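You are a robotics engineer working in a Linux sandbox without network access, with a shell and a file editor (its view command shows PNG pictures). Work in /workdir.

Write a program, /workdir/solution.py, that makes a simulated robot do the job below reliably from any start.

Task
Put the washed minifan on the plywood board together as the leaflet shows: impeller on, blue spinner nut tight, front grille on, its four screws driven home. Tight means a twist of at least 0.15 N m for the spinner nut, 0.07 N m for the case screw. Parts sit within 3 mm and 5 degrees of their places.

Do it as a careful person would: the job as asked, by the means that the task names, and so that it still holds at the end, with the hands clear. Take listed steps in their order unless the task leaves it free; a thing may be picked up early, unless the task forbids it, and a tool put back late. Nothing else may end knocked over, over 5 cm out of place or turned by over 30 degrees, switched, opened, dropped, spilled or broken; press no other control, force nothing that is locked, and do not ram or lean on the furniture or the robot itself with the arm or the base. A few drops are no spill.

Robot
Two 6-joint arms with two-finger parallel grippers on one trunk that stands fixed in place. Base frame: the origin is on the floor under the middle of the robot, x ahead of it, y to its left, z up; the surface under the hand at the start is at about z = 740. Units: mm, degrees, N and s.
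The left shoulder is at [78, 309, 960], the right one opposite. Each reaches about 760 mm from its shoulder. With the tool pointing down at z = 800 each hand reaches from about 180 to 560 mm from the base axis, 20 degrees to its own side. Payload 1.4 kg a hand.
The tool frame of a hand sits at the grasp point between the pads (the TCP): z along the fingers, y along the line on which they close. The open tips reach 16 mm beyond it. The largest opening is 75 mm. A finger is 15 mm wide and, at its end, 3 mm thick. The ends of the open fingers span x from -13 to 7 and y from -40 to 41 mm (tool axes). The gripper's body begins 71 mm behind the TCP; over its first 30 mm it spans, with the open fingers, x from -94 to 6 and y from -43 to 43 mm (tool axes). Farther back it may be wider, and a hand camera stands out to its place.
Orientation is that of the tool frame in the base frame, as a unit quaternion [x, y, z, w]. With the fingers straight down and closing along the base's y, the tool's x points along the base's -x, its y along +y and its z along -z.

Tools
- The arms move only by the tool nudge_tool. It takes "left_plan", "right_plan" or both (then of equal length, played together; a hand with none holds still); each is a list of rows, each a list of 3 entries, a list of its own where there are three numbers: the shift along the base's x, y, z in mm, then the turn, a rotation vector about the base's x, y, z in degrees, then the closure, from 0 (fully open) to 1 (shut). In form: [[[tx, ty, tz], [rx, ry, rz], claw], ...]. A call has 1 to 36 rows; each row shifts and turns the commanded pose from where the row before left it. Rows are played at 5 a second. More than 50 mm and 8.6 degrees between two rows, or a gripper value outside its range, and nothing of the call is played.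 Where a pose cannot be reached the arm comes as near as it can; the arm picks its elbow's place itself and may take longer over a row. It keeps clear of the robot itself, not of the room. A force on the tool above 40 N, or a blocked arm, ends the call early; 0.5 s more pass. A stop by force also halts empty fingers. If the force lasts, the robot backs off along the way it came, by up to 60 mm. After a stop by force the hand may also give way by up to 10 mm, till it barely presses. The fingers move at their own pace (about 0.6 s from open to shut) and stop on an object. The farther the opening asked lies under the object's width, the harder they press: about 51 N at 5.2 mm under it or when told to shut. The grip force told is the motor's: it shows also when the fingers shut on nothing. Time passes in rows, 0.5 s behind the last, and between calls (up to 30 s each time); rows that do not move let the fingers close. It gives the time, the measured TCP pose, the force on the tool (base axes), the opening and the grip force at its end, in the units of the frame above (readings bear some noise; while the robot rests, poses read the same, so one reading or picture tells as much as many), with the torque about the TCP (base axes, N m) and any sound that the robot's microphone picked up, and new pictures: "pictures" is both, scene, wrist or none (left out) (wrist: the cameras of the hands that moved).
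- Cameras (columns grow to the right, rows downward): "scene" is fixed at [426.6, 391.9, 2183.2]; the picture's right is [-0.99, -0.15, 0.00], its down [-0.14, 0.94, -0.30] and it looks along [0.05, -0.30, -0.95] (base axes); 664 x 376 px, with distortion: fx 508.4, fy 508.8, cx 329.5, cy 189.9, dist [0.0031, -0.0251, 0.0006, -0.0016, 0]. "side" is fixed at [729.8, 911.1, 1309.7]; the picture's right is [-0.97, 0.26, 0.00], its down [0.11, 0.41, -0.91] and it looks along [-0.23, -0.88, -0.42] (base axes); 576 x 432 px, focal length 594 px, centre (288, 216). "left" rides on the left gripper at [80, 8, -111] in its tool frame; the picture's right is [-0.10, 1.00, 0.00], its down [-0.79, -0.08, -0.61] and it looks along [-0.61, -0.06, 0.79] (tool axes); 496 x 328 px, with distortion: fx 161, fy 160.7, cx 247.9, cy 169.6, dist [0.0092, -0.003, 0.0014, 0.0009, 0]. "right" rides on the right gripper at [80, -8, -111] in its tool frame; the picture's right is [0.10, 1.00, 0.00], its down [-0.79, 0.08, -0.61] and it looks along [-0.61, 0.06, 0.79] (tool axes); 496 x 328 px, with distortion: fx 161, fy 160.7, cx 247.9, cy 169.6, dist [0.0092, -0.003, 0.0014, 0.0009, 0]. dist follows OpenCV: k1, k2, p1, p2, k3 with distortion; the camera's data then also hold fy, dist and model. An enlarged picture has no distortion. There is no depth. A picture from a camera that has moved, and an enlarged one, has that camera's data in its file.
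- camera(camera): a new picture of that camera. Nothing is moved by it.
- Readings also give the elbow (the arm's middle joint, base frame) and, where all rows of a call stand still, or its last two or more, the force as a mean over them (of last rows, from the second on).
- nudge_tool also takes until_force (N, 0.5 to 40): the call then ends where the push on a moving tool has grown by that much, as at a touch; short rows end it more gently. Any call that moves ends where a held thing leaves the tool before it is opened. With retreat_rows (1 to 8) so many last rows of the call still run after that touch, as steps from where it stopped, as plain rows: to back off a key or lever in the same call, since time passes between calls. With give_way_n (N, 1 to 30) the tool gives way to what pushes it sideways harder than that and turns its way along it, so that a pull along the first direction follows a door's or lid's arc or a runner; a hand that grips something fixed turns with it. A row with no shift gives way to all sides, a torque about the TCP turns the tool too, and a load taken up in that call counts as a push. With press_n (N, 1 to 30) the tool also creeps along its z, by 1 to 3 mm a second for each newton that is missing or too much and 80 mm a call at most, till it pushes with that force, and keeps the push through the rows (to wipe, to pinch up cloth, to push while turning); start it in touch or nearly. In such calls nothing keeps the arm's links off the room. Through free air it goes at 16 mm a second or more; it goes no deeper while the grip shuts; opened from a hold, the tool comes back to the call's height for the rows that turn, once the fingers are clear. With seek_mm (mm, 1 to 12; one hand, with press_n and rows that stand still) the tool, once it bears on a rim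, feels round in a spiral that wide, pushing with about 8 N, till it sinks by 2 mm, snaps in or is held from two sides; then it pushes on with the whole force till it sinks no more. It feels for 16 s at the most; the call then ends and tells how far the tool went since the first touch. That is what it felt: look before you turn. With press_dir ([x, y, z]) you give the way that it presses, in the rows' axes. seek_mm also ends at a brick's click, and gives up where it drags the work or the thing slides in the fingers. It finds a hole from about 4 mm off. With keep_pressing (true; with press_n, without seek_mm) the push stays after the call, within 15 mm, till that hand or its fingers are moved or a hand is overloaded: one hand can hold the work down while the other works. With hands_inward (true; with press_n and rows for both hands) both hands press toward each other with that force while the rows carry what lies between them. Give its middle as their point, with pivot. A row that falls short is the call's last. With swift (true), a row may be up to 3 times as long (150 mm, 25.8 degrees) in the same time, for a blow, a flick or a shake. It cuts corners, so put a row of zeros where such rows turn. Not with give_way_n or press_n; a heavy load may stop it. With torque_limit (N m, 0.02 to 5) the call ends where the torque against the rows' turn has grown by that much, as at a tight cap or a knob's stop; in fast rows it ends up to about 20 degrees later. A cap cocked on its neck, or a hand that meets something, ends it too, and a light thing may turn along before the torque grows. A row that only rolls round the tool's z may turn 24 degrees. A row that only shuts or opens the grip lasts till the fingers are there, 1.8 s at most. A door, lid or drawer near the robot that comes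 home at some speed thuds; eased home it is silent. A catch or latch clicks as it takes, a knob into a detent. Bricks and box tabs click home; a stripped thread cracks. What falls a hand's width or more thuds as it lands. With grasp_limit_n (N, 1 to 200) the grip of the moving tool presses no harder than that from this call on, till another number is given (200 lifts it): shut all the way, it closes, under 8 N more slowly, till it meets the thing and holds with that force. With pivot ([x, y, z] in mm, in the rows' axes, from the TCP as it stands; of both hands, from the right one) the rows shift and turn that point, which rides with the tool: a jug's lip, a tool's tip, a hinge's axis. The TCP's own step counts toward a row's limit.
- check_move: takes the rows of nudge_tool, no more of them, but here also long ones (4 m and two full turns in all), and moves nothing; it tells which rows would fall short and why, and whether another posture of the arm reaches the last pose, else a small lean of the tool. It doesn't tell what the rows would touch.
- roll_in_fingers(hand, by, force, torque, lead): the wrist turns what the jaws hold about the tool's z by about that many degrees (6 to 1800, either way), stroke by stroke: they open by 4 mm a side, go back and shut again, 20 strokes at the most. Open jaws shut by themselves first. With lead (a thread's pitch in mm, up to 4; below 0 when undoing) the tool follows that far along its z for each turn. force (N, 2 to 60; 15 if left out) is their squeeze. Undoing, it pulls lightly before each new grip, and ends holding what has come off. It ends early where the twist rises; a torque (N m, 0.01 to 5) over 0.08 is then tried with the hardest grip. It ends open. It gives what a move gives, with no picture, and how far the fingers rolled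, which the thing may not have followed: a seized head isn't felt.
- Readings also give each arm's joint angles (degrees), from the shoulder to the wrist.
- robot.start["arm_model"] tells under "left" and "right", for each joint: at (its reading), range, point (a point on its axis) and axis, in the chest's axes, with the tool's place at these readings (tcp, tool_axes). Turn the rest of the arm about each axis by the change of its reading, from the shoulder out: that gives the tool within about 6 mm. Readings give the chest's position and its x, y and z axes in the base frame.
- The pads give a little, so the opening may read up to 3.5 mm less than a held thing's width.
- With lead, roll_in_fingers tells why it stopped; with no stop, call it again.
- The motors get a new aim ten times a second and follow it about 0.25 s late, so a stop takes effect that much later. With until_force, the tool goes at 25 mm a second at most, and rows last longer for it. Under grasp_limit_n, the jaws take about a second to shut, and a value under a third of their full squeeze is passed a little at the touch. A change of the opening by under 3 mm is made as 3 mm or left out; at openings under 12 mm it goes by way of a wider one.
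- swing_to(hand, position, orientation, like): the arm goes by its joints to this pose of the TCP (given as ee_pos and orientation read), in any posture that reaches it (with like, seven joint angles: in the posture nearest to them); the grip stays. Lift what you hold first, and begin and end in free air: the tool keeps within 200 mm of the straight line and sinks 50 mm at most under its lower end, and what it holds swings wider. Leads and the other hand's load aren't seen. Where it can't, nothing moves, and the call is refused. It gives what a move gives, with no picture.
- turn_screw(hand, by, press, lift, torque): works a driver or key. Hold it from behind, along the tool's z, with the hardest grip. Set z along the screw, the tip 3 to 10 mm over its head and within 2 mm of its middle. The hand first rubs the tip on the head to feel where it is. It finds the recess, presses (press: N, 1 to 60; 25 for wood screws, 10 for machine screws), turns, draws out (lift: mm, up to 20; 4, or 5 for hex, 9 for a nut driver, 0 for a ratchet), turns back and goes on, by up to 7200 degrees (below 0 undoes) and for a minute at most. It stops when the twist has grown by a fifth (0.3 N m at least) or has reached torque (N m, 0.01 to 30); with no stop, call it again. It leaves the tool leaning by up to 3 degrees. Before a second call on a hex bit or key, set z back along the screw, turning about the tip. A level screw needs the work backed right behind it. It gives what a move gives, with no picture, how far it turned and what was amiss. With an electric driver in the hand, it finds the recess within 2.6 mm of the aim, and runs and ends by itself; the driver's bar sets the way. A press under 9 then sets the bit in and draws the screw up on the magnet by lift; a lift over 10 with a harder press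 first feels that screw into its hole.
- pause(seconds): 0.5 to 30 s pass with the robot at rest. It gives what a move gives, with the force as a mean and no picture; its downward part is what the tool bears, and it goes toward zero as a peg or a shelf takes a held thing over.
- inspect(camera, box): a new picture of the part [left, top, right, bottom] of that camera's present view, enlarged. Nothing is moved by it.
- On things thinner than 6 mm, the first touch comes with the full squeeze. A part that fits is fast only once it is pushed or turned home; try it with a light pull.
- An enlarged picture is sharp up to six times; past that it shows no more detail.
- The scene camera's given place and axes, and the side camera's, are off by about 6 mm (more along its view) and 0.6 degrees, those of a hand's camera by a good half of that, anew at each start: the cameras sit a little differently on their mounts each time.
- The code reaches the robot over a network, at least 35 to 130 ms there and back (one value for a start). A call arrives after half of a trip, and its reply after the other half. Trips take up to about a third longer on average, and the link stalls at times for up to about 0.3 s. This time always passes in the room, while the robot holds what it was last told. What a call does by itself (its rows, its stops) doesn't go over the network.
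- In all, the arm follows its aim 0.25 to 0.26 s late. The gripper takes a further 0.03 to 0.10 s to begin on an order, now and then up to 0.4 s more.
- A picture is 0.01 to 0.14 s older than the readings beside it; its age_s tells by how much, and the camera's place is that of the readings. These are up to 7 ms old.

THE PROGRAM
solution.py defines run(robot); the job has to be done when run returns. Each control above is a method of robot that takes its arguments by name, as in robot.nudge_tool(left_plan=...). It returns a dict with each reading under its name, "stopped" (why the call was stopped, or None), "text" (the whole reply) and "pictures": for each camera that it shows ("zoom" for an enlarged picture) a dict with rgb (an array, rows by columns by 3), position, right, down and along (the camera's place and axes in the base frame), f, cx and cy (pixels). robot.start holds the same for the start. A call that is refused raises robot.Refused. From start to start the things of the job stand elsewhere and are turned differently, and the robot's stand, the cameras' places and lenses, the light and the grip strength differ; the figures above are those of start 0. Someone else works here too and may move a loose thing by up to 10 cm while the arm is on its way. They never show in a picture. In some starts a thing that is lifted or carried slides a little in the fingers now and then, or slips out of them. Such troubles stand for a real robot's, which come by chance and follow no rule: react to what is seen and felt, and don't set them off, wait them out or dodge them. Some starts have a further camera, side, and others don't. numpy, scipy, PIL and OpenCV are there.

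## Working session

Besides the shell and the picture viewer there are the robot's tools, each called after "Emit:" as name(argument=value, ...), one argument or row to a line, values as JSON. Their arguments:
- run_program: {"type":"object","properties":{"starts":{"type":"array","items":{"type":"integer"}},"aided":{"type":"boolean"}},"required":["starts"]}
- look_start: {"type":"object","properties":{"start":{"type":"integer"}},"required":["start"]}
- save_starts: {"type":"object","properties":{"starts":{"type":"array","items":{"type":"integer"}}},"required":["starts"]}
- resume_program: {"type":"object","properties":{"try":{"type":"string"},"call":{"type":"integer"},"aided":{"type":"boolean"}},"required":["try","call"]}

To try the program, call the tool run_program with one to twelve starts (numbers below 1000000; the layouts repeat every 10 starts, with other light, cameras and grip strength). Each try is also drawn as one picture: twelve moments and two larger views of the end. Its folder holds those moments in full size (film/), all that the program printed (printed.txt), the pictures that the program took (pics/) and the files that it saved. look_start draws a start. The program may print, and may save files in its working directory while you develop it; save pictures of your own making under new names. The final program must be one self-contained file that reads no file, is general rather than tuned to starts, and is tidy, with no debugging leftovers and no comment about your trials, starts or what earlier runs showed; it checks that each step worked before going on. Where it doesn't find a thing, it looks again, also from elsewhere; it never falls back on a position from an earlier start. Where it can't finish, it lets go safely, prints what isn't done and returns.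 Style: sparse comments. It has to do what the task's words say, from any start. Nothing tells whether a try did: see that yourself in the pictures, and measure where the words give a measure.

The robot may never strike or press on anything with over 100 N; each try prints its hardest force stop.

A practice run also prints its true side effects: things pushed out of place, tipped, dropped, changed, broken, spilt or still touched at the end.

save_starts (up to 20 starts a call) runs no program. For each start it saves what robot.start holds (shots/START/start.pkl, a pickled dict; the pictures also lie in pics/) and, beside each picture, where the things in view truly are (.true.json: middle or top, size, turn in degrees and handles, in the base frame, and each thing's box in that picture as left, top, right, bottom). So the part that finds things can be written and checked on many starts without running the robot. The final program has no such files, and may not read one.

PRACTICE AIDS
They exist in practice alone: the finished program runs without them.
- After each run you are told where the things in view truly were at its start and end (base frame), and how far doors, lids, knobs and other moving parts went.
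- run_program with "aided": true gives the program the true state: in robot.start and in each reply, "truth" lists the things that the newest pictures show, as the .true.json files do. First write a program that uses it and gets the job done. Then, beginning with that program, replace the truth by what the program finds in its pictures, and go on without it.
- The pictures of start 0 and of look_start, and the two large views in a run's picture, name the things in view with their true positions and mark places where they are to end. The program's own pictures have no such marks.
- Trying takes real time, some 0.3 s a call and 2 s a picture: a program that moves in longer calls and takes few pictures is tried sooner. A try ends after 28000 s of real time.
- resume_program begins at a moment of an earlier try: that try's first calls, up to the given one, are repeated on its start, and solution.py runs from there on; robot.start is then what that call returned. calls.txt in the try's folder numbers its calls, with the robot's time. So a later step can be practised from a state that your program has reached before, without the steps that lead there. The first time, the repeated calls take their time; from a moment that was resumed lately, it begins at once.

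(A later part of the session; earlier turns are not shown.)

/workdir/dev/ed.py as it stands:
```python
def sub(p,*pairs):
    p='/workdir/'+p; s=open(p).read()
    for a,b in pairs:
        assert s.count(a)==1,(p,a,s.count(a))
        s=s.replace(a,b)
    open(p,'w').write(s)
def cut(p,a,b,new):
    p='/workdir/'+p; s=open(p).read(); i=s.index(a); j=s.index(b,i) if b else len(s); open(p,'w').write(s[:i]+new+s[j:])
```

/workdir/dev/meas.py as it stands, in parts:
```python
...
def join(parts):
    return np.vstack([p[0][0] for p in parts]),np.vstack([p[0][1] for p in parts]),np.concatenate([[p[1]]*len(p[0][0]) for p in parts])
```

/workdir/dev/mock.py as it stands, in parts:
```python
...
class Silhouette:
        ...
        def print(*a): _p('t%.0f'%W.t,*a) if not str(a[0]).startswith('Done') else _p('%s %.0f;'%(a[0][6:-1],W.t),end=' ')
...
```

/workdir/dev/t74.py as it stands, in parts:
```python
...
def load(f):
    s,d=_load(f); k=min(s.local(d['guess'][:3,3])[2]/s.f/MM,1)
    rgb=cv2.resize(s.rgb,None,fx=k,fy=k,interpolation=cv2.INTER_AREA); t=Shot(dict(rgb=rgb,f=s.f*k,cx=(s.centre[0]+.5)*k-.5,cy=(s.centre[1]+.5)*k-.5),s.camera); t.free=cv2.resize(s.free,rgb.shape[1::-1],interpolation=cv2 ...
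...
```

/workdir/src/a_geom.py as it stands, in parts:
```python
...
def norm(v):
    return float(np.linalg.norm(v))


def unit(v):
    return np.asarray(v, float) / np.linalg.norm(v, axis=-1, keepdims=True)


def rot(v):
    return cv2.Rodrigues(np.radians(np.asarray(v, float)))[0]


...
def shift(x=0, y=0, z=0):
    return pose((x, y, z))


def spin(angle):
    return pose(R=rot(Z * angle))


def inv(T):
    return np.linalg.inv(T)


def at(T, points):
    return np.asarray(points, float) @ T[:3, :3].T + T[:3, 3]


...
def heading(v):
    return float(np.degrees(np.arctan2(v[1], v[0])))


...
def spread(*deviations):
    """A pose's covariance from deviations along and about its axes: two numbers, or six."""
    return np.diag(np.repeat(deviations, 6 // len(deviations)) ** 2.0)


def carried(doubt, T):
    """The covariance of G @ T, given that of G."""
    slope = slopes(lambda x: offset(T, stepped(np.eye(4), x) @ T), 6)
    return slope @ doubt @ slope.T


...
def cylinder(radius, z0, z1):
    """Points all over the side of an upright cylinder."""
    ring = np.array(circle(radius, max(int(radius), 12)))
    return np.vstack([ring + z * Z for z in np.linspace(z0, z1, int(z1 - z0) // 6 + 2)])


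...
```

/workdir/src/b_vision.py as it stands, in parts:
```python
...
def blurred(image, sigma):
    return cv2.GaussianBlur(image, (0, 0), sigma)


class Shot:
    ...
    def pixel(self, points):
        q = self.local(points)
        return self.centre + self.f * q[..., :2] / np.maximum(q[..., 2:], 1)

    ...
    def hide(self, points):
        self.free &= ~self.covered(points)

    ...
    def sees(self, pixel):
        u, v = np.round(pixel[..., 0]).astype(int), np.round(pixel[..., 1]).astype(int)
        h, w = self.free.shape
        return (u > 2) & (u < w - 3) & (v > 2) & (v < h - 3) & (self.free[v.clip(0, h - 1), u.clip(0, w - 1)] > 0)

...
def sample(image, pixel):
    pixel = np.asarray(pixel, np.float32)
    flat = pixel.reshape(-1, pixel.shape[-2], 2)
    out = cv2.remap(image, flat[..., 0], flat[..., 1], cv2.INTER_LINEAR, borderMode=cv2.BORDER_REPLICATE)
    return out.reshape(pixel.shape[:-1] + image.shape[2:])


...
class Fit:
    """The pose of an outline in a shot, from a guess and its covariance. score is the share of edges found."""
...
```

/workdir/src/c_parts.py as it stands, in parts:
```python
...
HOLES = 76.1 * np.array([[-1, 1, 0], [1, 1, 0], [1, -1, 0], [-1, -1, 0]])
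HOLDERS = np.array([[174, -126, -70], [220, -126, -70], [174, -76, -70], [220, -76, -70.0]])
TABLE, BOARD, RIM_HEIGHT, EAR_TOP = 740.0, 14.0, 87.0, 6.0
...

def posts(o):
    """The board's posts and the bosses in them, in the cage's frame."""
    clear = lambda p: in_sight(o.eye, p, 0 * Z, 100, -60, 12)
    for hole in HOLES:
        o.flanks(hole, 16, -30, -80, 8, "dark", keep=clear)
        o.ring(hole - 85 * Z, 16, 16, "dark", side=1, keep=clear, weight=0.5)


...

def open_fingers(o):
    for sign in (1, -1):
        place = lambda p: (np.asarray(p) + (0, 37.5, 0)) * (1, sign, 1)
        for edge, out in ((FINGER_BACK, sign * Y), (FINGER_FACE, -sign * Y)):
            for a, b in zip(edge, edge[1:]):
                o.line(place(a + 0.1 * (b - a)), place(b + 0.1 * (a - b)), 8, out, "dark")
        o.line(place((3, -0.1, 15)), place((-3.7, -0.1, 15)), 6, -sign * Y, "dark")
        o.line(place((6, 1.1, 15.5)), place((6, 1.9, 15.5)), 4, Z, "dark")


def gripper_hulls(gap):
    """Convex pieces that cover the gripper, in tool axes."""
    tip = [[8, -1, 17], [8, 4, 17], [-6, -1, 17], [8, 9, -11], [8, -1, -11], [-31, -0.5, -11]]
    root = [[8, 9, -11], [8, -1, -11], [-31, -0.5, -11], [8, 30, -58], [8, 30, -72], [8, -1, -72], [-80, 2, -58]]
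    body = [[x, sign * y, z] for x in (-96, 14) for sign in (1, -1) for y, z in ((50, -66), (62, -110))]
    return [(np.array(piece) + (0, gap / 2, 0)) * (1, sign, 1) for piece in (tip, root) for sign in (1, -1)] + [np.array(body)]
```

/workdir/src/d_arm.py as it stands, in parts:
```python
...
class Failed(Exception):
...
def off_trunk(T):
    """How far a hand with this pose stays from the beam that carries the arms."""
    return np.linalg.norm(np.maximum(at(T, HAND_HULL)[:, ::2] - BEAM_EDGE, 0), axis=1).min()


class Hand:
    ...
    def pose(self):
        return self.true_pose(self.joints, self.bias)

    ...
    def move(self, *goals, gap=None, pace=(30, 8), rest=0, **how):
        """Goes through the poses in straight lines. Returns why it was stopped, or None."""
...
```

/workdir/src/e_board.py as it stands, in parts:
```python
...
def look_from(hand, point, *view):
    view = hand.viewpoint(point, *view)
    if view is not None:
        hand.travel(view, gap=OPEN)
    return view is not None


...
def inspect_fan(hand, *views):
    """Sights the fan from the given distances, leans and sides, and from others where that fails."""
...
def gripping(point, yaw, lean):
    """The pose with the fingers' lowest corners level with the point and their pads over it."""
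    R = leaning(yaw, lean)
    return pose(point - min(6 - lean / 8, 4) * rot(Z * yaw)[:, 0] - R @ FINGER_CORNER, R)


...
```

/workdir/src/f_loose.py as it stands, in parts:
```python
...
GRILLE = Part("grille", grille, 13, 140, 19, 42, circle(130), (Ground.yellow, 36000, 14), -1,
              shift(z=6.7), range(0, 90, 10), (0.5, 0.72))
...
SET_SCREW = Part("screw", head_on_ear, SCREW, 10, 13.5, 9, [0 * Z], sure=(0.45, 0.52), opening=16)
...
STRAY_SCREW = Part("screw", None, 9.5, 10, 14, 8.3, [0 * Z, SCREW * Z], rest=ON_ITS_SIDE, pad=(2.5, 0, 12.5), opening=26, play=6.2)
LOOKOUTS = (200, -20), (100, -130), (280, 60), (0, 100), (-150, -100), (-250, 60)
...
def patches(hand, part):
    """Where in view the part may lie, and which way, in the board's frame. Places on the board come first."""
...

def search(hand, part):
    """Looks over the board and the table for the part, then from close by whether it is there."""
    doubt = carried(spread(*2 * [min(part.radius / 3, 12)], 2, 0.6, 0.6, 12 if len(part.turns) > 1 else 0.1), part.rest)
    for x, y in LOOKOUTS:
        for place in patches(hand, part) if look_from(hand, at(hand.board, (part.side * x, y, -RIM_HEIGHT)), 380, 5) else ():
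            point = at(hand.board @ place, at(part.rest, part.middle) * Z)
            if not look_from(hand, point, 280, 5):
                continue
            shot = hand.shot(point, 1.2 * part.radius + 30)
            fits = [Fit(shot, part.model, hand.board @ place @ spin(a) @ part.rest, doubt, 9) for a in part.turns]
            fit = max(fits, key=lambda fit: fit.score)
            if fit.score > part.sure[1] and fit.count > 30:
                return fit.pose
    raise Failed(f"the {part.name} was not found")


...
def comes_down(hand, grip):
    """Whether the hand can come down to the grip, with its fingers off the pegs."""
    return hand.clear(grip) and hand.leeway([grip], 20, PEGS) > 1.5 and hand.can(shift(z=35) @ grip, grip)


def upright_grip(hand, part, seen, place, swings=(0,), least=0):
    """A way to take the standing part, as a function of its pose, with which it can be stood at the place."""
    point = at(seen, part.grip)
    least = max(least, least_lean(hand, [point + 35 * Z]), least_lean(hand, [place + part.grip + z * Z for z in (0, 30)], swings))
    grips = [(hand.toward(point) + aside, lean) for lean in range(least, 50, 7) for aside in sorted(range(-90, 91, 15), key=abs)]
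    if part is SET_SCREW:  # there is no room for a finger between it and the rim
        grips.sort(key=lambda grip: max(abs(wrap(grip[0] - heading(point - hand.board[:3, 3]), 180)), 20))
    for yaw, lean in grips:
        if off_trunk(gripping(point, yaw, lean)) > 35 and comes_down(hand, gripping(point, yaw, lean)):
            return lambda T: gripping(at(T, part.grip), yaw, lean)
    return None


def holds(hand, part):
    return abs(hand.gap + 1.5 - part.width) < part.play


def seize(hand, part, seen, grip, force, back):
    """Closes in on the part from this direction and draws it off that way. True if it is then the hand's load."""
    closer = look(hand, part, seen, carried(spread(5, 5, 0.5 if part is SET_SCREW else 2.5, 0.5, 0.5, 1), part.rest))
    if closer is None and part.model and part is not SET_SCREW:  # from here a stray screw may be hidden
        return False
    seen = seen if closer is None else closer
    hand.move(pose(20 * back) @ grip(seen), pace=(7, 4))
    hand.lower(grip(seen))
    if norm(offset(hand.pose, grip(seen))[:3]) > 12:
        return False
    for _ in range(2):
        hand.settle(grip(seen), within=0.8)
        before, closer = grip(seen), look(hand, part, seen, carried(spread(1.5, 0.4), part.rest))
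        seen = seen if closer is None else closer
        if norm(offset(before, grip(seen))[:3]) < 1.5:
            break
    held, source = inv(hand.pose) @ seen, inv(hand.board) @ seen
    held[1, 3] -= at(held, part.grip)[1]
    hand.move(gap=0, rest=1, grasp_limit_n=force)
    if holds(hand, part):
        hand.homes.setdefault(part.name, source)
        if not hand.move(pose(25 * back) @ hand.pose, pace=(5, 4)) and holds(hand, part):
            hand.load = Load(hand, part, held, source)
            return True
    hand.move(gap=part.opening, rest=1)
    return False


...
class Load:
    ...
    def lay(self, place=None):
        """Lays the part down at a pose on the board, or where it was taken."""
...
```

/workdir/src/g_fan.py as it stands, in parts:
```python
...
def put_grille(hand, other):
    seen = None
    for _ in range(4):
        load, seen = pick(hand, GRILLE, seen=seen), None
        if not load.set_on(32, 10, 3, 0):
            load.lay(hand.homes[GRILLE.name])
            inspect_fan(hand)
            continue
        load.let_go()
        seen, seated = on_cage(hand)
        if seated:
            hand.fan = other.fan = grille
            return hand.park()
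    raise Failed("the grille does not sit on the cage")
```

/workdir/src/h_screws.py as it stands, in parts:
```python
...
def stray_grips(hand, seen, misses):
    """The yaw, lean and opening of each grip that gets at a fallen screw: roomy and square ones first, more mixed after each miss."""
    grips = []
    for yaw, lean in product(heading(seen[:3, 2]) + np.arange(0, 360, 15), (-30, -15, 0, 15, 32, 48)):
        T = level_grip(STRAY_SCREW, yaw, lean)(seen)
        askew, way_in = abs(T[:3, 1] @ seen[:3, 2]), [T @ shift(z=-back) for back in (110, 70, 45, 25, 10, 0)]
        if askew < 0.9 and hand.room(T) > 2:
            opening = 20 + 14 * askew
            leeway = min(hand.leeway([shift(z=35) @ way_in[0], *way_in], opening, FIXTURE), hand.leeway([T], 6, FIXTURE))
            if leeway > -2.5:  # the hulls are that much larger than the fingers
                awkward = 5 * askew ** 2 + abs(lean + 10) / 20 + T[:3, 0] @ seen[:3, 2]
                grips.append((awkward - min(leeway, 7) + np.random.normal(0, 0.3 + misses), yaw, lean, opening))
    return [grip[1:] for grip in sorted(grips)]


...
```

View /workdir/v/a.png

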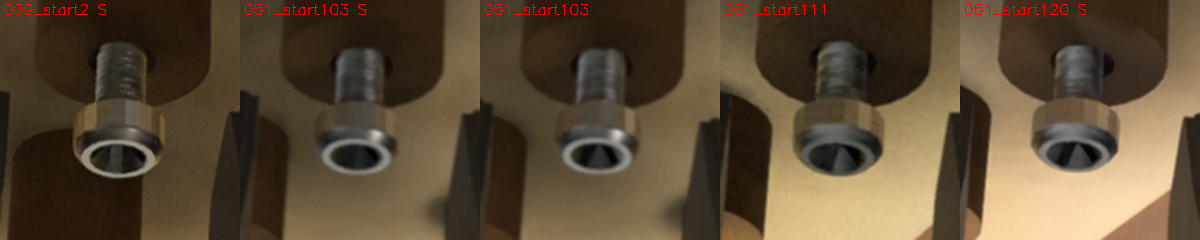

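```bash
cd /workdir; grep -n "leeway\|FIXTURE\|PEGS" src/*.py | cut -c1-170; cat > dev/t113.py <<'EOF'
# stray-screw picks: angle to the screw, lean, result
import glob,pickle,re,sys
for f in sorted(glob.glob('/workdir/src/*.py')): exec(compile(open(f).read(),f,'exec'))
np.set_printoptions(precision=0,suppress=True,linewidth=170); R=[]
F=np.linspace([[6,0,15.5],[6,3,15.5],[-4.6,0,15]],[[6,0,-11],[6,7.4,-11],[-29,0.7,-11]],10); F=np.linspace(F,np.roll(F,1,1),6).reshape(-1,3)
SOL=[(0,0,*s) for s in ((95,10,15),(99,0,11),(92,-9,0),(86,-60,-9),(74,-87,-60))]+[(*h[:2],9,-200,-70) for h in HOLDERS]+[(*h[:2],16,-200,-2) for h in HOLES]
def room(T,gap):
    p=at(T,np.vstack([(F+(0,gap/2,0))*(1,s,1) for s in(1,-1)]))
    return min(np.max([np.hypot(p[:,0]-x,p[:,1]-y)-r,p[:,2]-b,a-p[:,2]],0).min() for x,y,r,a,b in SOL)
for d in sorted(sum((glob.glob('runs/%s_*'%r) for r in sys.argv[1:]),[])):
    L=open(d+'/log.txt').read().split('\n'); on=None
    for i,l in enumerate(L):
        if l.startswith('>> stray_grips'): on=[]
        if on is not None and re.match(r'\s+s\d+_14',l): on.append(l.split()[0])
        if l.startswith('>> seize') and on:
            p=pickle.load(open(d+'/'+on[0]+'.pkl','rb')); m=p['meta']; H=m['hand']; S=p['poses'][0]; on=None
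            if abs(S[2,2])>.7: continue
            G=inv(m['board'])@pose(at(S,STRAY_SCREW.grip),H[:3,:3])@shift(-2.5,0,-12.5)
            R.append((round(np.degrees(np.arcsin(abs(H[:3,1]@S[:3,2])))/15)*15,round(room(G,m['gap'])),round(room(G,8)),l.split()[4][0],d[-3:]))
for a in (0,15,30,45,60): print(a,' '.join('%d/%d%s'%(min(r[1],9),min(r[2],9),r[3])+'*'*(r[4]=='120') for r in sorted(R) if r[0]==a and r[4]!='114'))
EOF
python3 dev/t113.py 041 051
```

```text
src/c_parts.py:11:PEGS = [top + cylinder(9, -17, 0) for top in HOLDERS]
src/c_parts.py:12:FIXTURE = [*(cylinder(*size) for size in ((23, 15, 33), (95, 10, 15), (99, 0, 11), (92, -9, 0), (86, -60, -9), (74, -RIM_HEIGHT, -60))),
src/c_parts.py:13:           *PEGS, *(hole + solid for hole in HOLES for solid in (cylinder(26, -2, EAR_TOP), cylinder(16, -RIM_HEIGHT, -2)))]
src/d_arm.py:181:    def leeway(self, poses, gap, solids):
src/f_loose.py:39:    for solid in FIXTURE:
src/f_loose.py:98:    return hand.clear(grip) and hand.leeway([grip], 20, PEGS) > 1.5 and hand.can(shift(z=35) @ grip, grip)
src/h_screws.py:177:            leeway = min(hand.leeway([shift(z=35) @ way_in[0], *way_in], opening, FIXTURE), hand.leeway([T], 6, FIXTURE))
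src/h_screws.py:178:            if leeway > -2.5:  # the hulls are that much larger than the fingers
src/h_screws.py:180:                grips.append((awkward - min(leeway, 7) + np.random.normal(0, 0.3 + misses), yaw, lean, opening))
0 -7/-2F* -7/-1F* -7/-1F* -7/-1F* -3/2F 2/2T 4/5T 4/9T 7/9T 9/9T 9/9T 9/9T 9/9T 9/9T 9/9T 9/9T 9/9T 9/9T 9/9T 9/9T 9/9T 9/9T 9/9T 9/9T
15 -9/-3F* -9/-3F* -8/-4F* -5/1F -5/1F -5/2F -5/2F -5/2F -4/-1T -3/-1T 0/3T 7/5T 7/7T 7/9F 7/9T 9/8T 9/9T 9/9T 9/9T 9/9T 9/9T 9/9T 9/9T 9/9T 9/9T 9/9T 9/9T 9/9T 9/9T 9/9T 9/9T
30 -9/-2F* -9/-2F* -8/-2F* -7/-3F* 3/-6T 5/9T 7/8F 8/5T 9/9T 9/9T
45 -2/-1T 0/3T 1/5T 3/6T* 5/9F 9/9T 9/9F*
60 5/2F 9/9T
```

```bash
cd /workdir; cat > /tmp/ed1.py <<'EOF'
exec(open('dev/ed.py').read())
cut('src/c_parts.py','PEGS = [','\n\ndef posts',
'''# What stands on the board, as upright cylinders: a point of the axis, radius, bottom, top.
SOLIDS = [*((top, 9, -17, 0) for top in HOLDERS), *((hole, 26, -2, EAR_TOP) for hole in HOLES), *((hole, 16, -87, -2) for hole in HOLES),
          *((0 * Z, *size) for size in ((23, 15, 33), (95, 10, 15), (99, 0, 11), (92, -9, 0), (86, -60, -9), (74, -87, -60)))]
FIXTURE = [point + cylinder(*size) for point, *size in SOLIDS]
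PEGS = FIXTURE[:len(HOLDERS)]
''')
sub('src/c_parts.py',
('''

def open_fingers(o):''','''FINGERTIP = np.linspace([[6, 0, 15.5], [6, 3, 15.5], [-4.6, 0, 15]], [[6, 0, -11], [6, 7.4, -11], [-29, 0.7, -11]], 10)


def open_fingers(o):'''),
('''def gripper_hulls(gap):''','''def finger_room(poses, gap):
    """How far the fingertips stay from what stands on the board, at these poses in its frame. Below 0, how deep they cut in."""
    skin = np.linspace(FINGERTIP, np.roll(FINGERTIP, 1, 1), 6).reshape(-1, 3) + gap / 2 * Y
    points = np.vstack([at(T, skin * (1, sign, 1)) for T in poses for sign in (1, -1)])
    outside = lambda p, radius, bottom, top: np.max([np.hypot(p[0], p[1]) - radius, p[2] - top, bottom - p[2]], 0).min()
    return min(outside((points - point).T, *size) for point, *size in SOLIDS)


def gripper_hulls(gap):'''))
sub('src/h_screws.py',
('''            opening = 20 + 14 * askew
            leeway = min(hand.leeway([shift(z=35) @ way_in[0], *way_in], opening, FIXTURE), hand.leeway([T], 6, FIXTURE))
            if leeway > -2.5:  # the hulls are that much larger than the fingers
                awkward = 5 * askew ** 2 + abs(lean + 10) / 20 + T[:3, 0] @ seen[:3, 2]
                grips.append((awkward - min(leeway, 7) + np.random.normal(0, 0.3 + misses), yaw, lean, opening))
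''','''            opening, on_board = 20 + 14 * askew, inv(hand.board) @ way_in
            room = min(finger_room(on_board, opening), finger_room(on_board[-1:], 8) + 4)
            leeway = hand.leeway([shift(z=35) @ way_in[0], *way_in], opening, FIXTURE) + 2.5  # the hulls are that much too large
            if room > -3 and leeway > 0:
                awkward = 5 * askew ** 2 + abs(lean + 10) / 20 + T[:3, 0] @ seen[:3, 2] + 2 * max(1 - room, 0)
                grips.append((awkward - min(room, leeway, 9) + np.random.normal(0, 0.3 + misses), yaw, lean, opening))
'''))
sub('src/f_loose.py',
('''def search(hand, part):
    """Looks over the board and the table for the part, then from close by whether it is there."""
    doubt = carried(spread(*2 * [min(part.radius / 3, 12)], 2, 0.6, 0.6, 12 if len(part.turns) > 1 else 0.1), part.rest)
    for x, y in LOOKOUTS:
        for place in patches(hand, part) if look_from(hand, at(hand.board, (part.side * x, y, -RIM_HEIGHT)), 380, 5) else ():
            point = at(hand.board @ place, at(part.rest, part.middle) * Z)
            if not look_from(hand, point, 280, 5):
                continue
            shot = hand.shot(point, 1.2 * part.radius + 30)
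            fits = [Fit(shot, part.model, hand.board @ place @ spin(a) @ part.rest, doubt, 9) for a in part.turns]
            fit = max(fits, key=lambda fit: fit.score)
            if fit.score > part.sure[1] and fit.count > 30:
                return fit.pose
    raise Failed(f"the {part.name} was not found")
''','''def slope_off_cage(point):
    """The plane in which the grille rests with its middle over this point: on the cage, or from its rim down to the board."""
    over = max(norm(point) - 92, 0)
    slope = (over > 0) * RIM_HEIGHT / (over + 105)
    return pose(point - over * slope * Z, rot(heading((1, slope)) * unit(np.cross(Z, point)))) @ inv(GRILLE.rest)


def grille_on_cage(hand):
    """Where the grille may lie on the cage or lean on it, by the blue label on its knob."""
    shot = hand.shot(at(hand.board, -100 * X), 170)
    shot.hide(at(hand.board, cylinder(22, -15, 12)))
    places = [slope_off_cage(np.array([x, y, 0])) for x in range(-222, 60, 5) for y in range(-120, 121, 5)]
    labels = shot.pixel(at(hand.board, [at(T @ GRILLE.rest, 32 * Z) for T in places]))
    r, g, b = np.moveaxis(shot.rgb, 2, 0)
    share = sample(blurred(np.float32(shot.free * (b > 1.3 * r) * (b > g)), 6), labels) * shot.sees(labels)
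    return [places[share.argmax()]] if share.max() > 0.08 else []


def search(hand, part):
    """Looks over the board and the table for the part, then from close by whether it is there."""
    aside, turn = min(part.radius / 3, 12), 12 if len(part.turns) > 1 else 0.1
    for x, y in LOOKOUTS:
        if not look_from(hand, at(hand.board, (part.side * x, y, -RIM_HEIGHT)), 380, 5):
            continue
        places = [(place, 2, 0.6) for place in patches(hand, part)]
        if part is GRILLE:
            places += [(place, 8, 5) for place in grille_on_cage(hand)]
        for place, height, tilt in places:
            point = at(hand.board @ place, at(part.rest, part.middle) * Z)
            if not look_from(hand, point, 280, 5):
                continue
            shot, doubt = hand.shot(point, 1.2 * part.radius + 30), carried(spread(aside, aside, height, tilt, tilt, turn), part.rest)
            fits = [Fit(shot, part.model, hand.board @ place @ spin(a) @ part.rest, doubt, 9) for a in part.turns]
            fit = max(fits, key=lambda fit: fit.score)
            if fit.score > part.sure[1] and fit.count > 30:
                return fit.pose
    raise Failed(f"the {part.name} was not found")
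'''),
('''    point = at(seen, part.grip)
    least = max(''','''    point, tilted = at(seen, part.grip), rot(np.degrees(np.cross(Z, seen[:3, 2])))
    least = max('''),
('''        if off_trunk(gripping(point, yaw, lean)) > 35 and comes_down(hand, gripping(point, yaw, lean)):
            return lambda T: gripping(at(T, part.grip), yaw, lean)
''','''        grip = lambda T: pose(at(T, part.grip), tilted) @ gripping(0 * Z, yaw, lean)
        if off_trunk(grip(seen)) > 35 and comes_down(hand, grip(seen)):
            return grip
'''),
('''        hand.homes.setdefault(part.name, source)
''','''        hand.homes.setdefault(part.name, source)
        if part is SET_SCREW:  # it may have caught the thread
            hand.move(seen @ spin(20) @ inv(held), pace=(5, 5))
'''))
sub('src/g_fan.py',
('''            load.lay(hand.homes[GRILLE.name])
            inspect_fan(hand)
''','''            missed = holds(hand, GRILLE)
            load.lay(hand.homes[GRILLE.name])
            if missed:
                inspect_fan(hand)
'''))
EOF
python3 /tmp/ed1.py; sed -n '/^def sample/,/^$/p;/^def unit/,/^$/p' src/*.py; sed -n '/^class Fit/,$p' src/b_vision.py; sed -n 9,19p src/c_parts.py; grep -n "_grille" runs/051_start110/log.txt | awk '{print $2}' | tr '\n' ' '
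```

```text
def unit(v):
    return np.asarray(v, float) / np.linalg.norm(v, axis=-1, keepdims=True)

def sample(image, pixel):
    pixel = np.asarray(pixel, np.float32)
    flat = pixel.reshape(-1, pixel.shape[-2], 2)
    out = cv2.remap(image, flat[..., 0], flat[..., 1], cv2.INTER_LINEAR, borderMode=cv2.BORDER_REPLICATE)
    return out.reshape(pixel.shape[:-1] + image.shape[2:])

class Fit:
    """The pose of an outline in a shot, from a guess and its covariance. score is the share of edges found."""

    def __init__(self, shot, model, guess, doubt, tries=4):
        self.shot, self.model, self.guess, self.doubt = shot, model, guess, doubt
        self.pose, self.score, self.merit, self.count = guess, 0.0, -np.inf, 0
        self.information = np.zeros((6, 6))
        for start in self.starts(tries):
            self.refine(start)

    def starts(self, tries):
        """Draws poses from the covariance and slides each over the picture."""
        shot, found = self.shot, []
        first = Edges(shot, self.model, self.guess, 40)
        if len(first.points) < 8:
            return []
        middle = first.points.mean(0)
        slope = slopes(lambda x: shot.pixel(at(stepped(self.guess, x), middle)), 6)
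        scatter = slope @ self.doubt @ slope.T + 0.5 * np.eye(2)
        gain = self.doubt @ slope.T @ np.linalg.inv(scatter)
        reach = 3 * np.sqrt(scatter.diagonal().max())
        blur = float(np.clip(np.ceil(reach / 20), 1, 3))
        line = np.arange(-min(reach // blur, 45), min(reach // blur, 45) + 1) * blur
        grid = np.stack(np.meshgrid(line, line), -1).reshape(-1, 2)
        far = (grid @ np.linalg.inv(scatter) * grid).sum(1)
        grid, far = grid[far < 10], far[far < 10]
        draws = np.random.default_rng(0).multivariate_normal(np.zeros(6), self.doubt, tries)
        draws[0] = 0
        for x in draws - draws @ slope.T @ gain.T:
            edges = Edges(shot, self.model, stepped(self.guess, x), 40)
            if len(edges.points) < 8:
                continue
            contrast = edges.fall(shot, edges.pixel[:, None] + grid, blur, blur)[1]
            merit = edges.weight @ np.tanh(contrast / 0.25) * np.exp(-far / 40)
            for _ in range(2):
                best = merit.argmax()
                found.append((merit[best], stepped(self.guess, x + gain @ grid[best])))
                merit[np.linalg.norm(grid - grid[best], axis=1) < 3 * blur] = -1e9
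        return [self.guess] + [T for _, T in sorted(found, key=lambda item: -item[0])[:2 + tries // 3]]

    def refine(self, T):
        shot, prior = self.shot, np.linalg.inv(self.doubt)
        for reach in (7, 6, 4.5, 3.5, 2.5, 2, 1.5):
            edges = Edges(shot, self.model, T)
            if len(edges.points) < 8:
                return
            away, found, contrast = edges.nearest(shot, reach)
            slope = slopes(lambda x: (shot.pixel(at(stepped(T, x), edges.points)) * edges.normal).sum(1), 6)
            x, noise = np.zeros(6), max(reach / 4, 0.5)
            before, link = offset(self.guess, T), slopes(lambda x: offset(self.guess, stepped(T, x)), 6)
            for _ in range(4):
                w = found * edges.weight / (1 + ((away - slope @ x) / noise) ** 2) / noise ** 2 / 3
                information = slope.T @ (w[:, None] * slope)
                x = np.linalg.solve(information + link.T @ prior @ link, slope.T @ (w * away) - link.T @ prior @ before)
            T = stepped(T, x)
        close = found * np.exp(-((away - slope @ x) / 1.2) ** 2) * edges.weight
        merit = close @ np.tanh(abs(contrast) / 0.15) - 0.5 * before @ prior @ before
        if merit > self.merit:
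            self.pose, self.merit, self.information = T, merit, information
            self.score, self.count = close.sum() / edges.weight.sum(), len(close)
BOARD_SIZE = np.array([740, 330])
SCREW, STANDING, MID_SCREW = 18.5, 11.6, 9.5 * Z
# What stands on the board, as upright cylinders: a point of the axis, radius, bottom, top.
SOLIDS = [*((top, 9, -17, 0) for top in HOLDERS), *((hole, 26, -2, EAR_TOP) for hole in HOLES), *((hole, 16, -87, -2) for hole in HOLES),
          *((0 * Z, *size) for size in ((23, 15, 33), (95, 10, 15), (99, 0, 11), (92, -9, 0), (86, -60, -9), (74, -87, -60)))]
FIXTURE = [point + cylinder(*size) for point, *size in SOLIDS]
PEGS = FIXTURE[:len(HOLDERS)]


def posts(o):
    """The board's posts and the bosses in them, in the cage's frame."""
f036_grille f037_grille f038_grille f039_grille f040_grille f041_grille f042_grille f043_grille f044_grille f045_grille f046_grille f047_grille f049_grille f050_grille f051_grille f052_grille f053_grille f054_grille f055_grille f056_grille f057_grille f058_grille f059_grille f060_grille f061_grille f062_grille f063_grille f064_grille f065_grille f066_grille f067_grille f068_grille f069_grille f070_grille f071_grille f072_grille f073_grille f074_grille f075_grille f076_grille f077_grille f078_grille f079_grille f080_grille f081_grille f082_grille f083_grille f084_grille f085_grille f086_grille f087_grille f088_grille f089_grille f090_grille f091_grille f092_grille f093_grille put_grille 
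```

```bash
cd /workdir; ls; wc -l src/*.py; cat src/a_geom.py src/b_vision.py
```

```text
__pycache__
dev
old
pics
runs
shots
solution.py
src
start0
v
  103 src/a_geom.py
  283 src/b_vision.py
  202 src/c_parts.py
  286 src/d_arm.py
  206 src/e_board.py
  295 src/f_loose.py
  113 src/g_fan.py
  308 src/h_screws.py
  198 src/i_drive.py
   35 src/j_run.py
 2029 total
from contextlib import suppress
from itertools import cycle, islice, product

import cv2
import numpy as np
from scipy.ndimage import median_filter
from scipy.spatial import ConvexHull
from scipy.spatial.transform import Rotation

# Units: mm, degrees, N. A pose is a 4 x 4 matrix.
X, Y, Z = np.eye(3)


def norm(v):
    return float(np.linalg.norm(v))


def unit(v):
    return np.asarray(v, float) / np.linalg.norm(v, axis=-1, keepdims=True)


def rot(v):
    return cv2.Rodrigues(np.radians(np.asarray(v, float)))[0]


def rotvec(R):
    return np.degrees(Rotation.from_matrix(R[:3, :3]).as_rotvec())


def pose(p=(0, 0, 0), R=np.eye(3)):
    T = np.eye(4)
    T[:3, :3], T[:3, 3] = R, p
    return T


def shift(x=0, y=0, z=0):
    return pose((x, y, z))


def spin(angle):
    return pose(R=rot(Z * angle))


def inv(T):
    return np.linalg.inv(T)


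def at(T, points):
    return np.asarray(points, float) @ T[:3, :3].T + T[:3, 3]


def stepped(T, x):
    return T @ pose(x[:3], rot(x[3:]))


def offset(A, B):
    """The shift and turn, in the axes of A, that lead from A to B."""
    D = inv(A) @ B
    return np.r_[D[:3, 3], rotvec(D)]


def heading(v):
    return float(np.degrees(np.arctan2(v[1], v[0])))


def between(a, b):
    return float(np.degrees(np.arccos(np.clip(unit(a) @ unit(b), -1, 1))))


def wrap(angle, period=360):
    return (angle + period / 2) % period - period / 2


def slopes(function, n, step=0.01):
    """The Jacobian of a function of n numbers, at zero."""
    zero = function(np.zeros(n))
    return np.stack([(function(step * e) - zero) / step for e in np.eye(n)], -1)


def spread(*deviations):
    """A pose's covariance from deviations along and about its axes: two numbers, or six."""
    return np.diag(np.repeat(deviations, 6 // len(deviations)) ** 2.0)


def carried(doubt, T):
    """The covariance of G @ T, given that of G."""
    slope = slopes(lambda x: offset(T, stepped(np.eye(4), x) @ T), 6)
    return slope @ doubt @ slope.T


def circle(radius, n=12):
    return [radius * rot(Z * a)[:, 0] for a in np.arange(n) * 360 / n]


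def cylinder(radius, z0, z1):
    """Points all over the side of an upright cylinder."""
    ring = np.array(circle(radius, max(int(radius), 12)))
    return np.vstack([ring + z * Z for z in np.linspace(z0, z1, int(z1 - z0) // 6 + 2)])


def leaning(yaw, lean):
    """Tool axes with level jaws, the fingers leaning from straight down toward yaw."""
    return rot(Z * yaw) @ rot(-Y * lean) @ np.diag([-1.0, 1, -1])


# ---------------------------------------------------------------- pictures

TONES = {
    "light": lambda r, g, b: r + g + b + 40,
    "dark": lambda r, g, b: -(r + g + b + 40),
    "yellow": lambda r, g, b: np.maximum(np.minimum(r, g) - b, 0) + 15,
    "blue": lambda r, g, b: np.maximum(b - r + 20, 0) + 25,
    "orange": lambda r, g, b: np.maximum(r - 1.2 * g, 0) + 15,
    "white": lambda r, g, b: 100 * (b + 10) / (r + 10),
}


def blurred(image, sigma):
    return cv2.GaussianBlur(image, (0, 0), sigma)


class Shot:
    """An undistorted picture with its camera's pose."""

    def __init__(self, picture, camera=None):
        self.rgb = np.asarray(picture["rgb"], np.float32)
        self.f, self.centre = picture["f"], np.array([picture["cx"], picture["cy"]])
        if camera is None:
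            axes = np.column_stack([picture[k] for k in ("right", "down", "along")])
            camera = pose(picture["position"], Rotation.from_matrix(axes).as_matrix())
        self.camera = camera
        self.free = np.ones(self.rgb.shape[:2], np.uint8)
        self.cache = {}

    def local(self, points):
        return (points - self.camera[:3, 3]) @ self.camera[:3, :3]

    def pixel(self, points):
        q = self.local(points)
        return self.centre + self.f * q[..., :2] / np.maximum(q[..., 2:], 1)

    def ray(self, pixel):
        d = (np.asarray(pixel, float) - self.centre) / self.f
        return np.concatenate([d, np.ones_like(d[..., :1])], -1) @ self.camera[:3, :3].T

    def on_plane(self, pixel, frame, z):
        """Where the pixel's ray meets the height z of frame, in that frame."""
        eye, d = at(inv(frame), self.camera[:3, 3]), self.ray(pixel) @ frame[:3, :3]
        return eye + d * (z - eye[2]) / d[..., 2:]

    def covered(self, points):
        hull = cv2.convexHull(np.clip(self.pixel(points), -3000, 3000).astype(np.int32))
        return cv2.fillConvexPoly(np.zeros_like(self.free), hull, 1)

    def hide(self, points):
        self.free &= ~self.covered(points)

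    def hide_gripper(self, T, gap):
        for hull in gripper_hulls(gap):
            self.hide(at(T, hull))

    def sees(self, pixel):
        u, v = np.round(pixel[..., 0]).astype(int), np.round(pixel[..., 1]).astype(int)
        h, w = self.free.shape
        return (u > 2) & (u < w - 3) & (v > 2) & (v < h - 3) & (self.free[v.clip(0, h - 1), u.clip(0, w - 1)] > 0)

    def tone(self, name, blur=0.7):
        """A grey picture in which one kind of surface stands out."""
        if (name, blur) not in self.cache:
            self.cache[name, blur] = blurred(TONES[name](*np.moveaxis(self.rgb, 2, 0)), blur)
        return self.cache[name, blur]

    def excess(self, image):
        """By how much each pixel exceeds what is usual round it."""
        free = self.free[::8, ::8] > 0
        coarse = np.where(free, image[::8, ::8], np.median(image[::8, ::8][free]) if free.any() else 0)
        return image - cv2.resize(median_filter(coarse, 13), image.shape[::-1])

    def steel(self):
        """From 0 to 1, how much each pixel looks like bright steel: greyer and more finely marked than its ground."""
        r, g, b = np.moveaxis(self.rgb + 10, 2, 0)
        light, tint = np.log(r + g + b), np.log(np.maximum(blurred(b, 1) / blurred(r, 1), 0.33))
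        marked = blurred(abs(blurred(light, 0.7) - blurred(light, 1.6)), 1.2)
        signs = np.maximum(self.excess(tint), 0) / 0.2 + self.excess(marked) / 0.045
        return np.tanh(np.maximum(signs, 0) ** 2) * self.free


class Ground:
    """A shot redrawn from straight above, at one height of a frame, 2 mm to a cell."""

    def __init__(self, shot, frame, z, half_x, half_y):
        x, y = np.meshgrid(np.arange(-half_x, half_x, 2.0), np.arange(-half_y, half_y, 2.0))
        self.points = np.dstack([x, y, np.full_like(x, z)])
        pixel = shot.pixel(at(frame, self.points))
        self.seen = shot.sees(pixel)
        self.r, self.g, self.b = np.moveaxis(sample(shot.rgb, pixel), 2, 0) + 1

    def yellow(self):
        return self.seen & (self.b < 0.45 * self.g) & (self.g > 0.72 * self.r) & (self.g > 50)

    def pale(self):
        """Less coloured than the wood round it."""
        tint = self.b / self.r
        wood = self.seen & (tint > 0.35) & (abs(self.points[..., :2]) < BOARD_SIZE / 2).all(2)
        return self.seen & (tint > 1.17 * np.percentile(tint[wood if wood.any() else self.seen], 45))

    def white(self):
        return self.pale() & (self.b < 1.25 * self.r) & (self.b > 0.8 * np.median(self.b[self.seen]))

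    def black(self):
        return self.pale() & (self.r < 0.6 * np.median(self.r[self.seen]))

    def blue(self):
        return self.seen & (self.b > 1.6 * self.r) & (self.b > 1.1 * self.g)

    def blobs(self, mask, area, bridge):
        """The middle and the heading of each patch of about this area, the likeliest first."""
        mask = cv2.morphologyEx(mask.astype(np.uint8), cv2.MORPH_OPEN, np.ones((2, 2), np.uint8))
        mask = cv2.morphologyEx(mask, cv2.MORPH_CLOSE, np.ones((bridge // 2 | 1,) * 2, np.uint8))
        _, labels, stats, _ = cv2.connectedComponentsWithStats(mask)
        misfit = abs(np.log(4 * stats[:, 4] / area))
        for k in (k for k in np.argsort(misfit) if k and misfit[k] < 1.2):
            points = self.points[labels == k]
            yield points.mean(0), heading(np.linalg.eigh(np.cov(points[:, :2].T))[1][:, 1])

    def peaks(self, mask, radius, count):
        """The places round which the mask is densest, each with the share of the disc that it fills."""
        disc = cv2.getStructuringElement(cv2.MORPH_ELLIPSE, (int(radius) | 1,) * 2).astype(np.float32)
        share = cv2.filter2D(mask.astype(np.float32), -1, disc / disc.sum(), borderType=cv2.BORDER_CONSTANT)
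        for _ in range(count):
            best = np.unravel_index(share.argmax(), share.shape)
            yield self.points[best], float(share[best])
            share[np.linalg.norm(self.points - self.points[best], axis=2) < 1.4 * radius] = 0


def sample(image, pixel):
    pixel = np.asarray(pixel, np.float32)
    flat = pixel.reshape(-1, pixel.shape[-2], 2)
    out = cv2.remap(image, flat[..., 0], flat[..., 1], cv2.INTER_LINEAR, borderMode=cv2.BORDER_REPLICATE)
    return out.reshape(pixel.shape[:-1] + image.shape[2:])


class Outline:
    """Points on a thing's edges. At each, its tone falls toward the direction out."""

    def __init__(self, eye):
        self.eye, self.parts = eye, []

    def add(self, points, along, out, tone, signed=True, weight=1.0, keep=None):
        shown = slice(None) if keep is None else keep(points)
        points, along, out = (np.broadcast_to(a, points.shape)[shown] for a in (points, along, out))
        n = len(points)
        self.parts.append((points, along, out, np.full(n, tone, "U8"), np.full(n, signed), np.full(n, weight)))

    def ring(self, centre, radius, n, tone, side=0, hole=False, slope=0.0, **how):
        """side: 1 for the half that faces the eye, -1 for the other half."""
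        a = (np.arange(n) + 0.5) * 2 * np.pi / n
        out = np.c_[np.cos(a), np.sin(a), 0 * a]
        points = np.asarray(centre, float) + radius * out
        shown = side * np.einsum("ij,ij->i", self.eye - points, out + slope * Z) >= 0
        self.add(points[shown], np.cross(Z, out[shown]), out[shown] * (-1 if hole else 1), tone, **how)

    def line(self, a, b, n, out, tone, **how):
        self.add(np.linspace(a, b, n), unit(np.subtract(b, a)), np.asarray(out, float), tone, **how)

    def flanks(self, centre, radius, z0, z1, n, tone, upper=None, **how):
        """The two side lines of an upright cylinder, or of a cone with another upper radius."""
        centre = np.array([centre[0], centre[1], 0.0])
        toward = (self.eye - centre) * (1, 1, 0)
        if norm(toward) > 1.2 * radius:
            for sign in (1, -1):
                out = rot(Z * sign * np.degrees(np.arccos(radius / norm(toward)))) @ unit(toward)
                self.line(centre + radius * out + z0 * Z, centre + (upper or radius) * out + z1 * Z, n, out, tone, **how)

    def band(self, z, radius, n, tone, out, **how):
        """The line between two colours round an upright cylinder, as far as it faces the eye."""
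        a = np.radians(heading(self.eye) + np.linspace(-55, 55, n // 2))
        radial = np.c_[np.cos(a), np.sin(a), 0 * a]
        self.add(radius * radial + z * Z, np.cross(Z, radial), out, tone, **how)


def in_sight(eye, points, centre, radius, z0, z1, inner=0.0):
    """Whether the lines from the eye to the points pass clear of an upright cylinder or tube."""
    heights = np.linspace(z0, z1, 6)[:, None]
    t = (heights - points[:, 2]) / (eye[2] - points[:, 2])
    r = np.linalg.norm(points[:, :2] + t[..., None] * (eye - points)[:, :2] - centre[:2], axis=2)
    return ~((t > 1e-4) & (r < radius) & (r >= inner)).any(0)


class Edges:
    """An outline as one shot shows it with the thing at a given pose."""

    def __init__(self, shot, model, T, margin=0):
        outline = Outline(at(inv(T), shot.camera[:3, 3]))
        model(outline)
        points, along, out, tone, signed, weight = (np.concatenate(a) for a in zip(*outline.parts))
        pixel = shot.pixel(at(T, points))
        tangent = shot.pixel(at(T, points + 0.1 * along)) - pixel + 1e-9
        normal = unit(tangent[:, ::-1] * (1, -1))
        normal *= np.sign(((shot.pixel(at(T, points + 0.1 * out)) - pixel) * normal).sum(1) + 1e-12)[:, None]
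        size = np.array(shot.free.shape[::-1])
        shown = (abs(pixel - size / 2) < size / 2 + margin).all(1) if margin else shot.sees(pixel)
        self.points, self.pixel, self.normal = points[shown], pixel[shown], normal[shown]
        self.tone, self.signed, self.weight = tone[shown], signed[shown], weight[shown]

    def fall(self, shot, pixel, span, blur):
        """How much the tone falls across each edge at pixel[edge, candidate]: as it is, and as a share of it."""
        inside, outside = np.ones((2,) + pixel.shape[:2], np.float32)
        for name in set(self.tone):
            k = self.tone == name
            image, step = shot.tone(name, blur), self.normal[k, None] * span
            inside[k], outside[k] = sample(image, pixel[k] - step), sample(image, pixel[k] + step)
        fall = np.where(self.signed[:, None], inside - outside, abs(inside - outside)) * shot.sees(pixel)
        return fall, 2 * fall / abs(inside + outside)

    def nearest(self, shot, reach):
        """The offset of the best edge along each normal, whether there is one, and its contrast."""
        s = np.arange(-reach - 1, reach + 1.01, 0.5)
        g, contrast = self.fall(shot, self.pixel[:, None] + self.normal[:, None] * s[:, None], 1.0, 0.7)
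        peak = (g[:, 1:-1] >= g[:, :-2]) & (g[:, 1:-1] > g[:, 2:]) & (contrast[:, 1:-1] > 0.03)
        merit = peak * np.tanh(contrast[:, 1:-1] / 0.25) * np.exp(-(s[1:-1] / reach) ** 2)
        k, i = merit.argmax(1) + 1, np.arange(len(g))
        a, b, c = g[i, k - 1], g[i, k], g[i, k + 1]
        return s[k] + 0.25 * (a - c) / np.minimum(a - 2 * b + c, -1e-6), merit.max(1) > 0, contrast[i, k]


class Fit:
    """The pose of an outline in a shot, from a guess and its covariance. score is the share of edges found."""

    def __init__(self, shot, model, guess, doubt, tries=4):
        self.shot, self.model, self.guess, self.doubt = shot, model, guess, doubt
        self.pose, self.score, self.merit, self.count = guess, 0.0, -np.inf, 0
        self.information = np.zeros((6, 6))
        for start in self.starts(tries):
            self.refine(start)

    def starts(self, tries):
        """Draws poses from the covariance and slides each over the picture."""
        shot, found = self.shot, []
        first = Edges(shot, self.model, self.guess, 40)
        if len(first.points) < 8:
            return []
        middle = first.points.mean(0)
        slope = slopes(lambda x: shot.pixel(at(stepped(self.guess, x), middle)), 6)
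        scatter = slope @ self.doubt @ slope.T + 0.5 * np.eye(2)
        gain = self.doubt @ slope.T @ np.linalg.inv(scatter)
        reach = 3 * np.sqrt(scatter.diagonal().max())
        blur = float(np.clip(np.ceil(reach / 20), 1, 3))
        line = np.arange(-min(reach // blur, 45), min(reach // blur, 45) + 1) * blur
        grid = np.stack(np.meshgrid(line, line), -1).reshape(-1, 2)
        far = (grid @ np.linalg.inv(scatter) * grid).sum(1)
        grid, far = grid[far < 10], far[far < 10]
        draws = np.random.default_rng(0).multivariate_normal(np.zeros(6), self.doubt, tries)
        draws[0] = 0
        for x in draws - draws @ slope.T @ gain.T:
            edges = Edges(shot, self.model, stepped(self.guess, x), 40)
            if len(edges.points) < 8:
                continue
            contrast = edges.fall(shot, edges.pixel[:, None] + grid, blur, blur)[1]
            merit = edges.weight @ np.tanh(contrast / 0.25) * np.exp(-far / 40)
            for _ in range(2):
                best = merit.argmax()
                found.append((merit[best], stepped(self.guess, x + gain @ grid[best])))
                merit[np.linalg.norm(grid - grid[best], axis=1) < 3 * blur] = -1e9
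        return [self.guess] + [T for _, T in sorted(found, key=lambda item: -item[0])[:2 + tries // 3]]

    def refine(self, T):
        shot, prior = self.shot, np.linalg.inv(self.doubt)
        for reach in (7, 6, 4.5, 3.5, 2.5, 2, 1.5):
            edges = Edges(shot, self.model, T)
            if len(edges.points) < 8:
                return
            away, found, contrast = edges.nearest(shot, reach)
            slope = slopes(lambda x: (shot.pixel(at(stepped(T, x), edges.points)) * edges.normal).sum(1), 6)
            x, noise = np.zeros(6), max(reach / 4, 0.5)
            before, link = offset(self.guess, T), slopes(lambda x: offset(self.guess, stepped(T, x)), 6)
            for _ in range(4):
                w = found * edges.weight / (1 + ((away - slope @ x) / noise) ** 2) / noise ** 2 / 3
                information = slope.T @ (w[:, None] * slope)
                x = np.linalg.solve(information + link.T @ prior @ link, slope.T @ (w * away) - link.T @ prior @ before)
            T = stepped(T, x)
        close = found * np.exp(-((away - slope @ x) / 1.2) ** 2) * edges.weight
        merit = close @ np.tanh(abs(contrast) / 0.15) - 0.5 * before @ prior @ before
        if merit > self.merit:
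            self.pose, self.merit, self.information = T, merit, information
            self.score, self.count = close.sum() / edges.weight.sum(), len(close)
```

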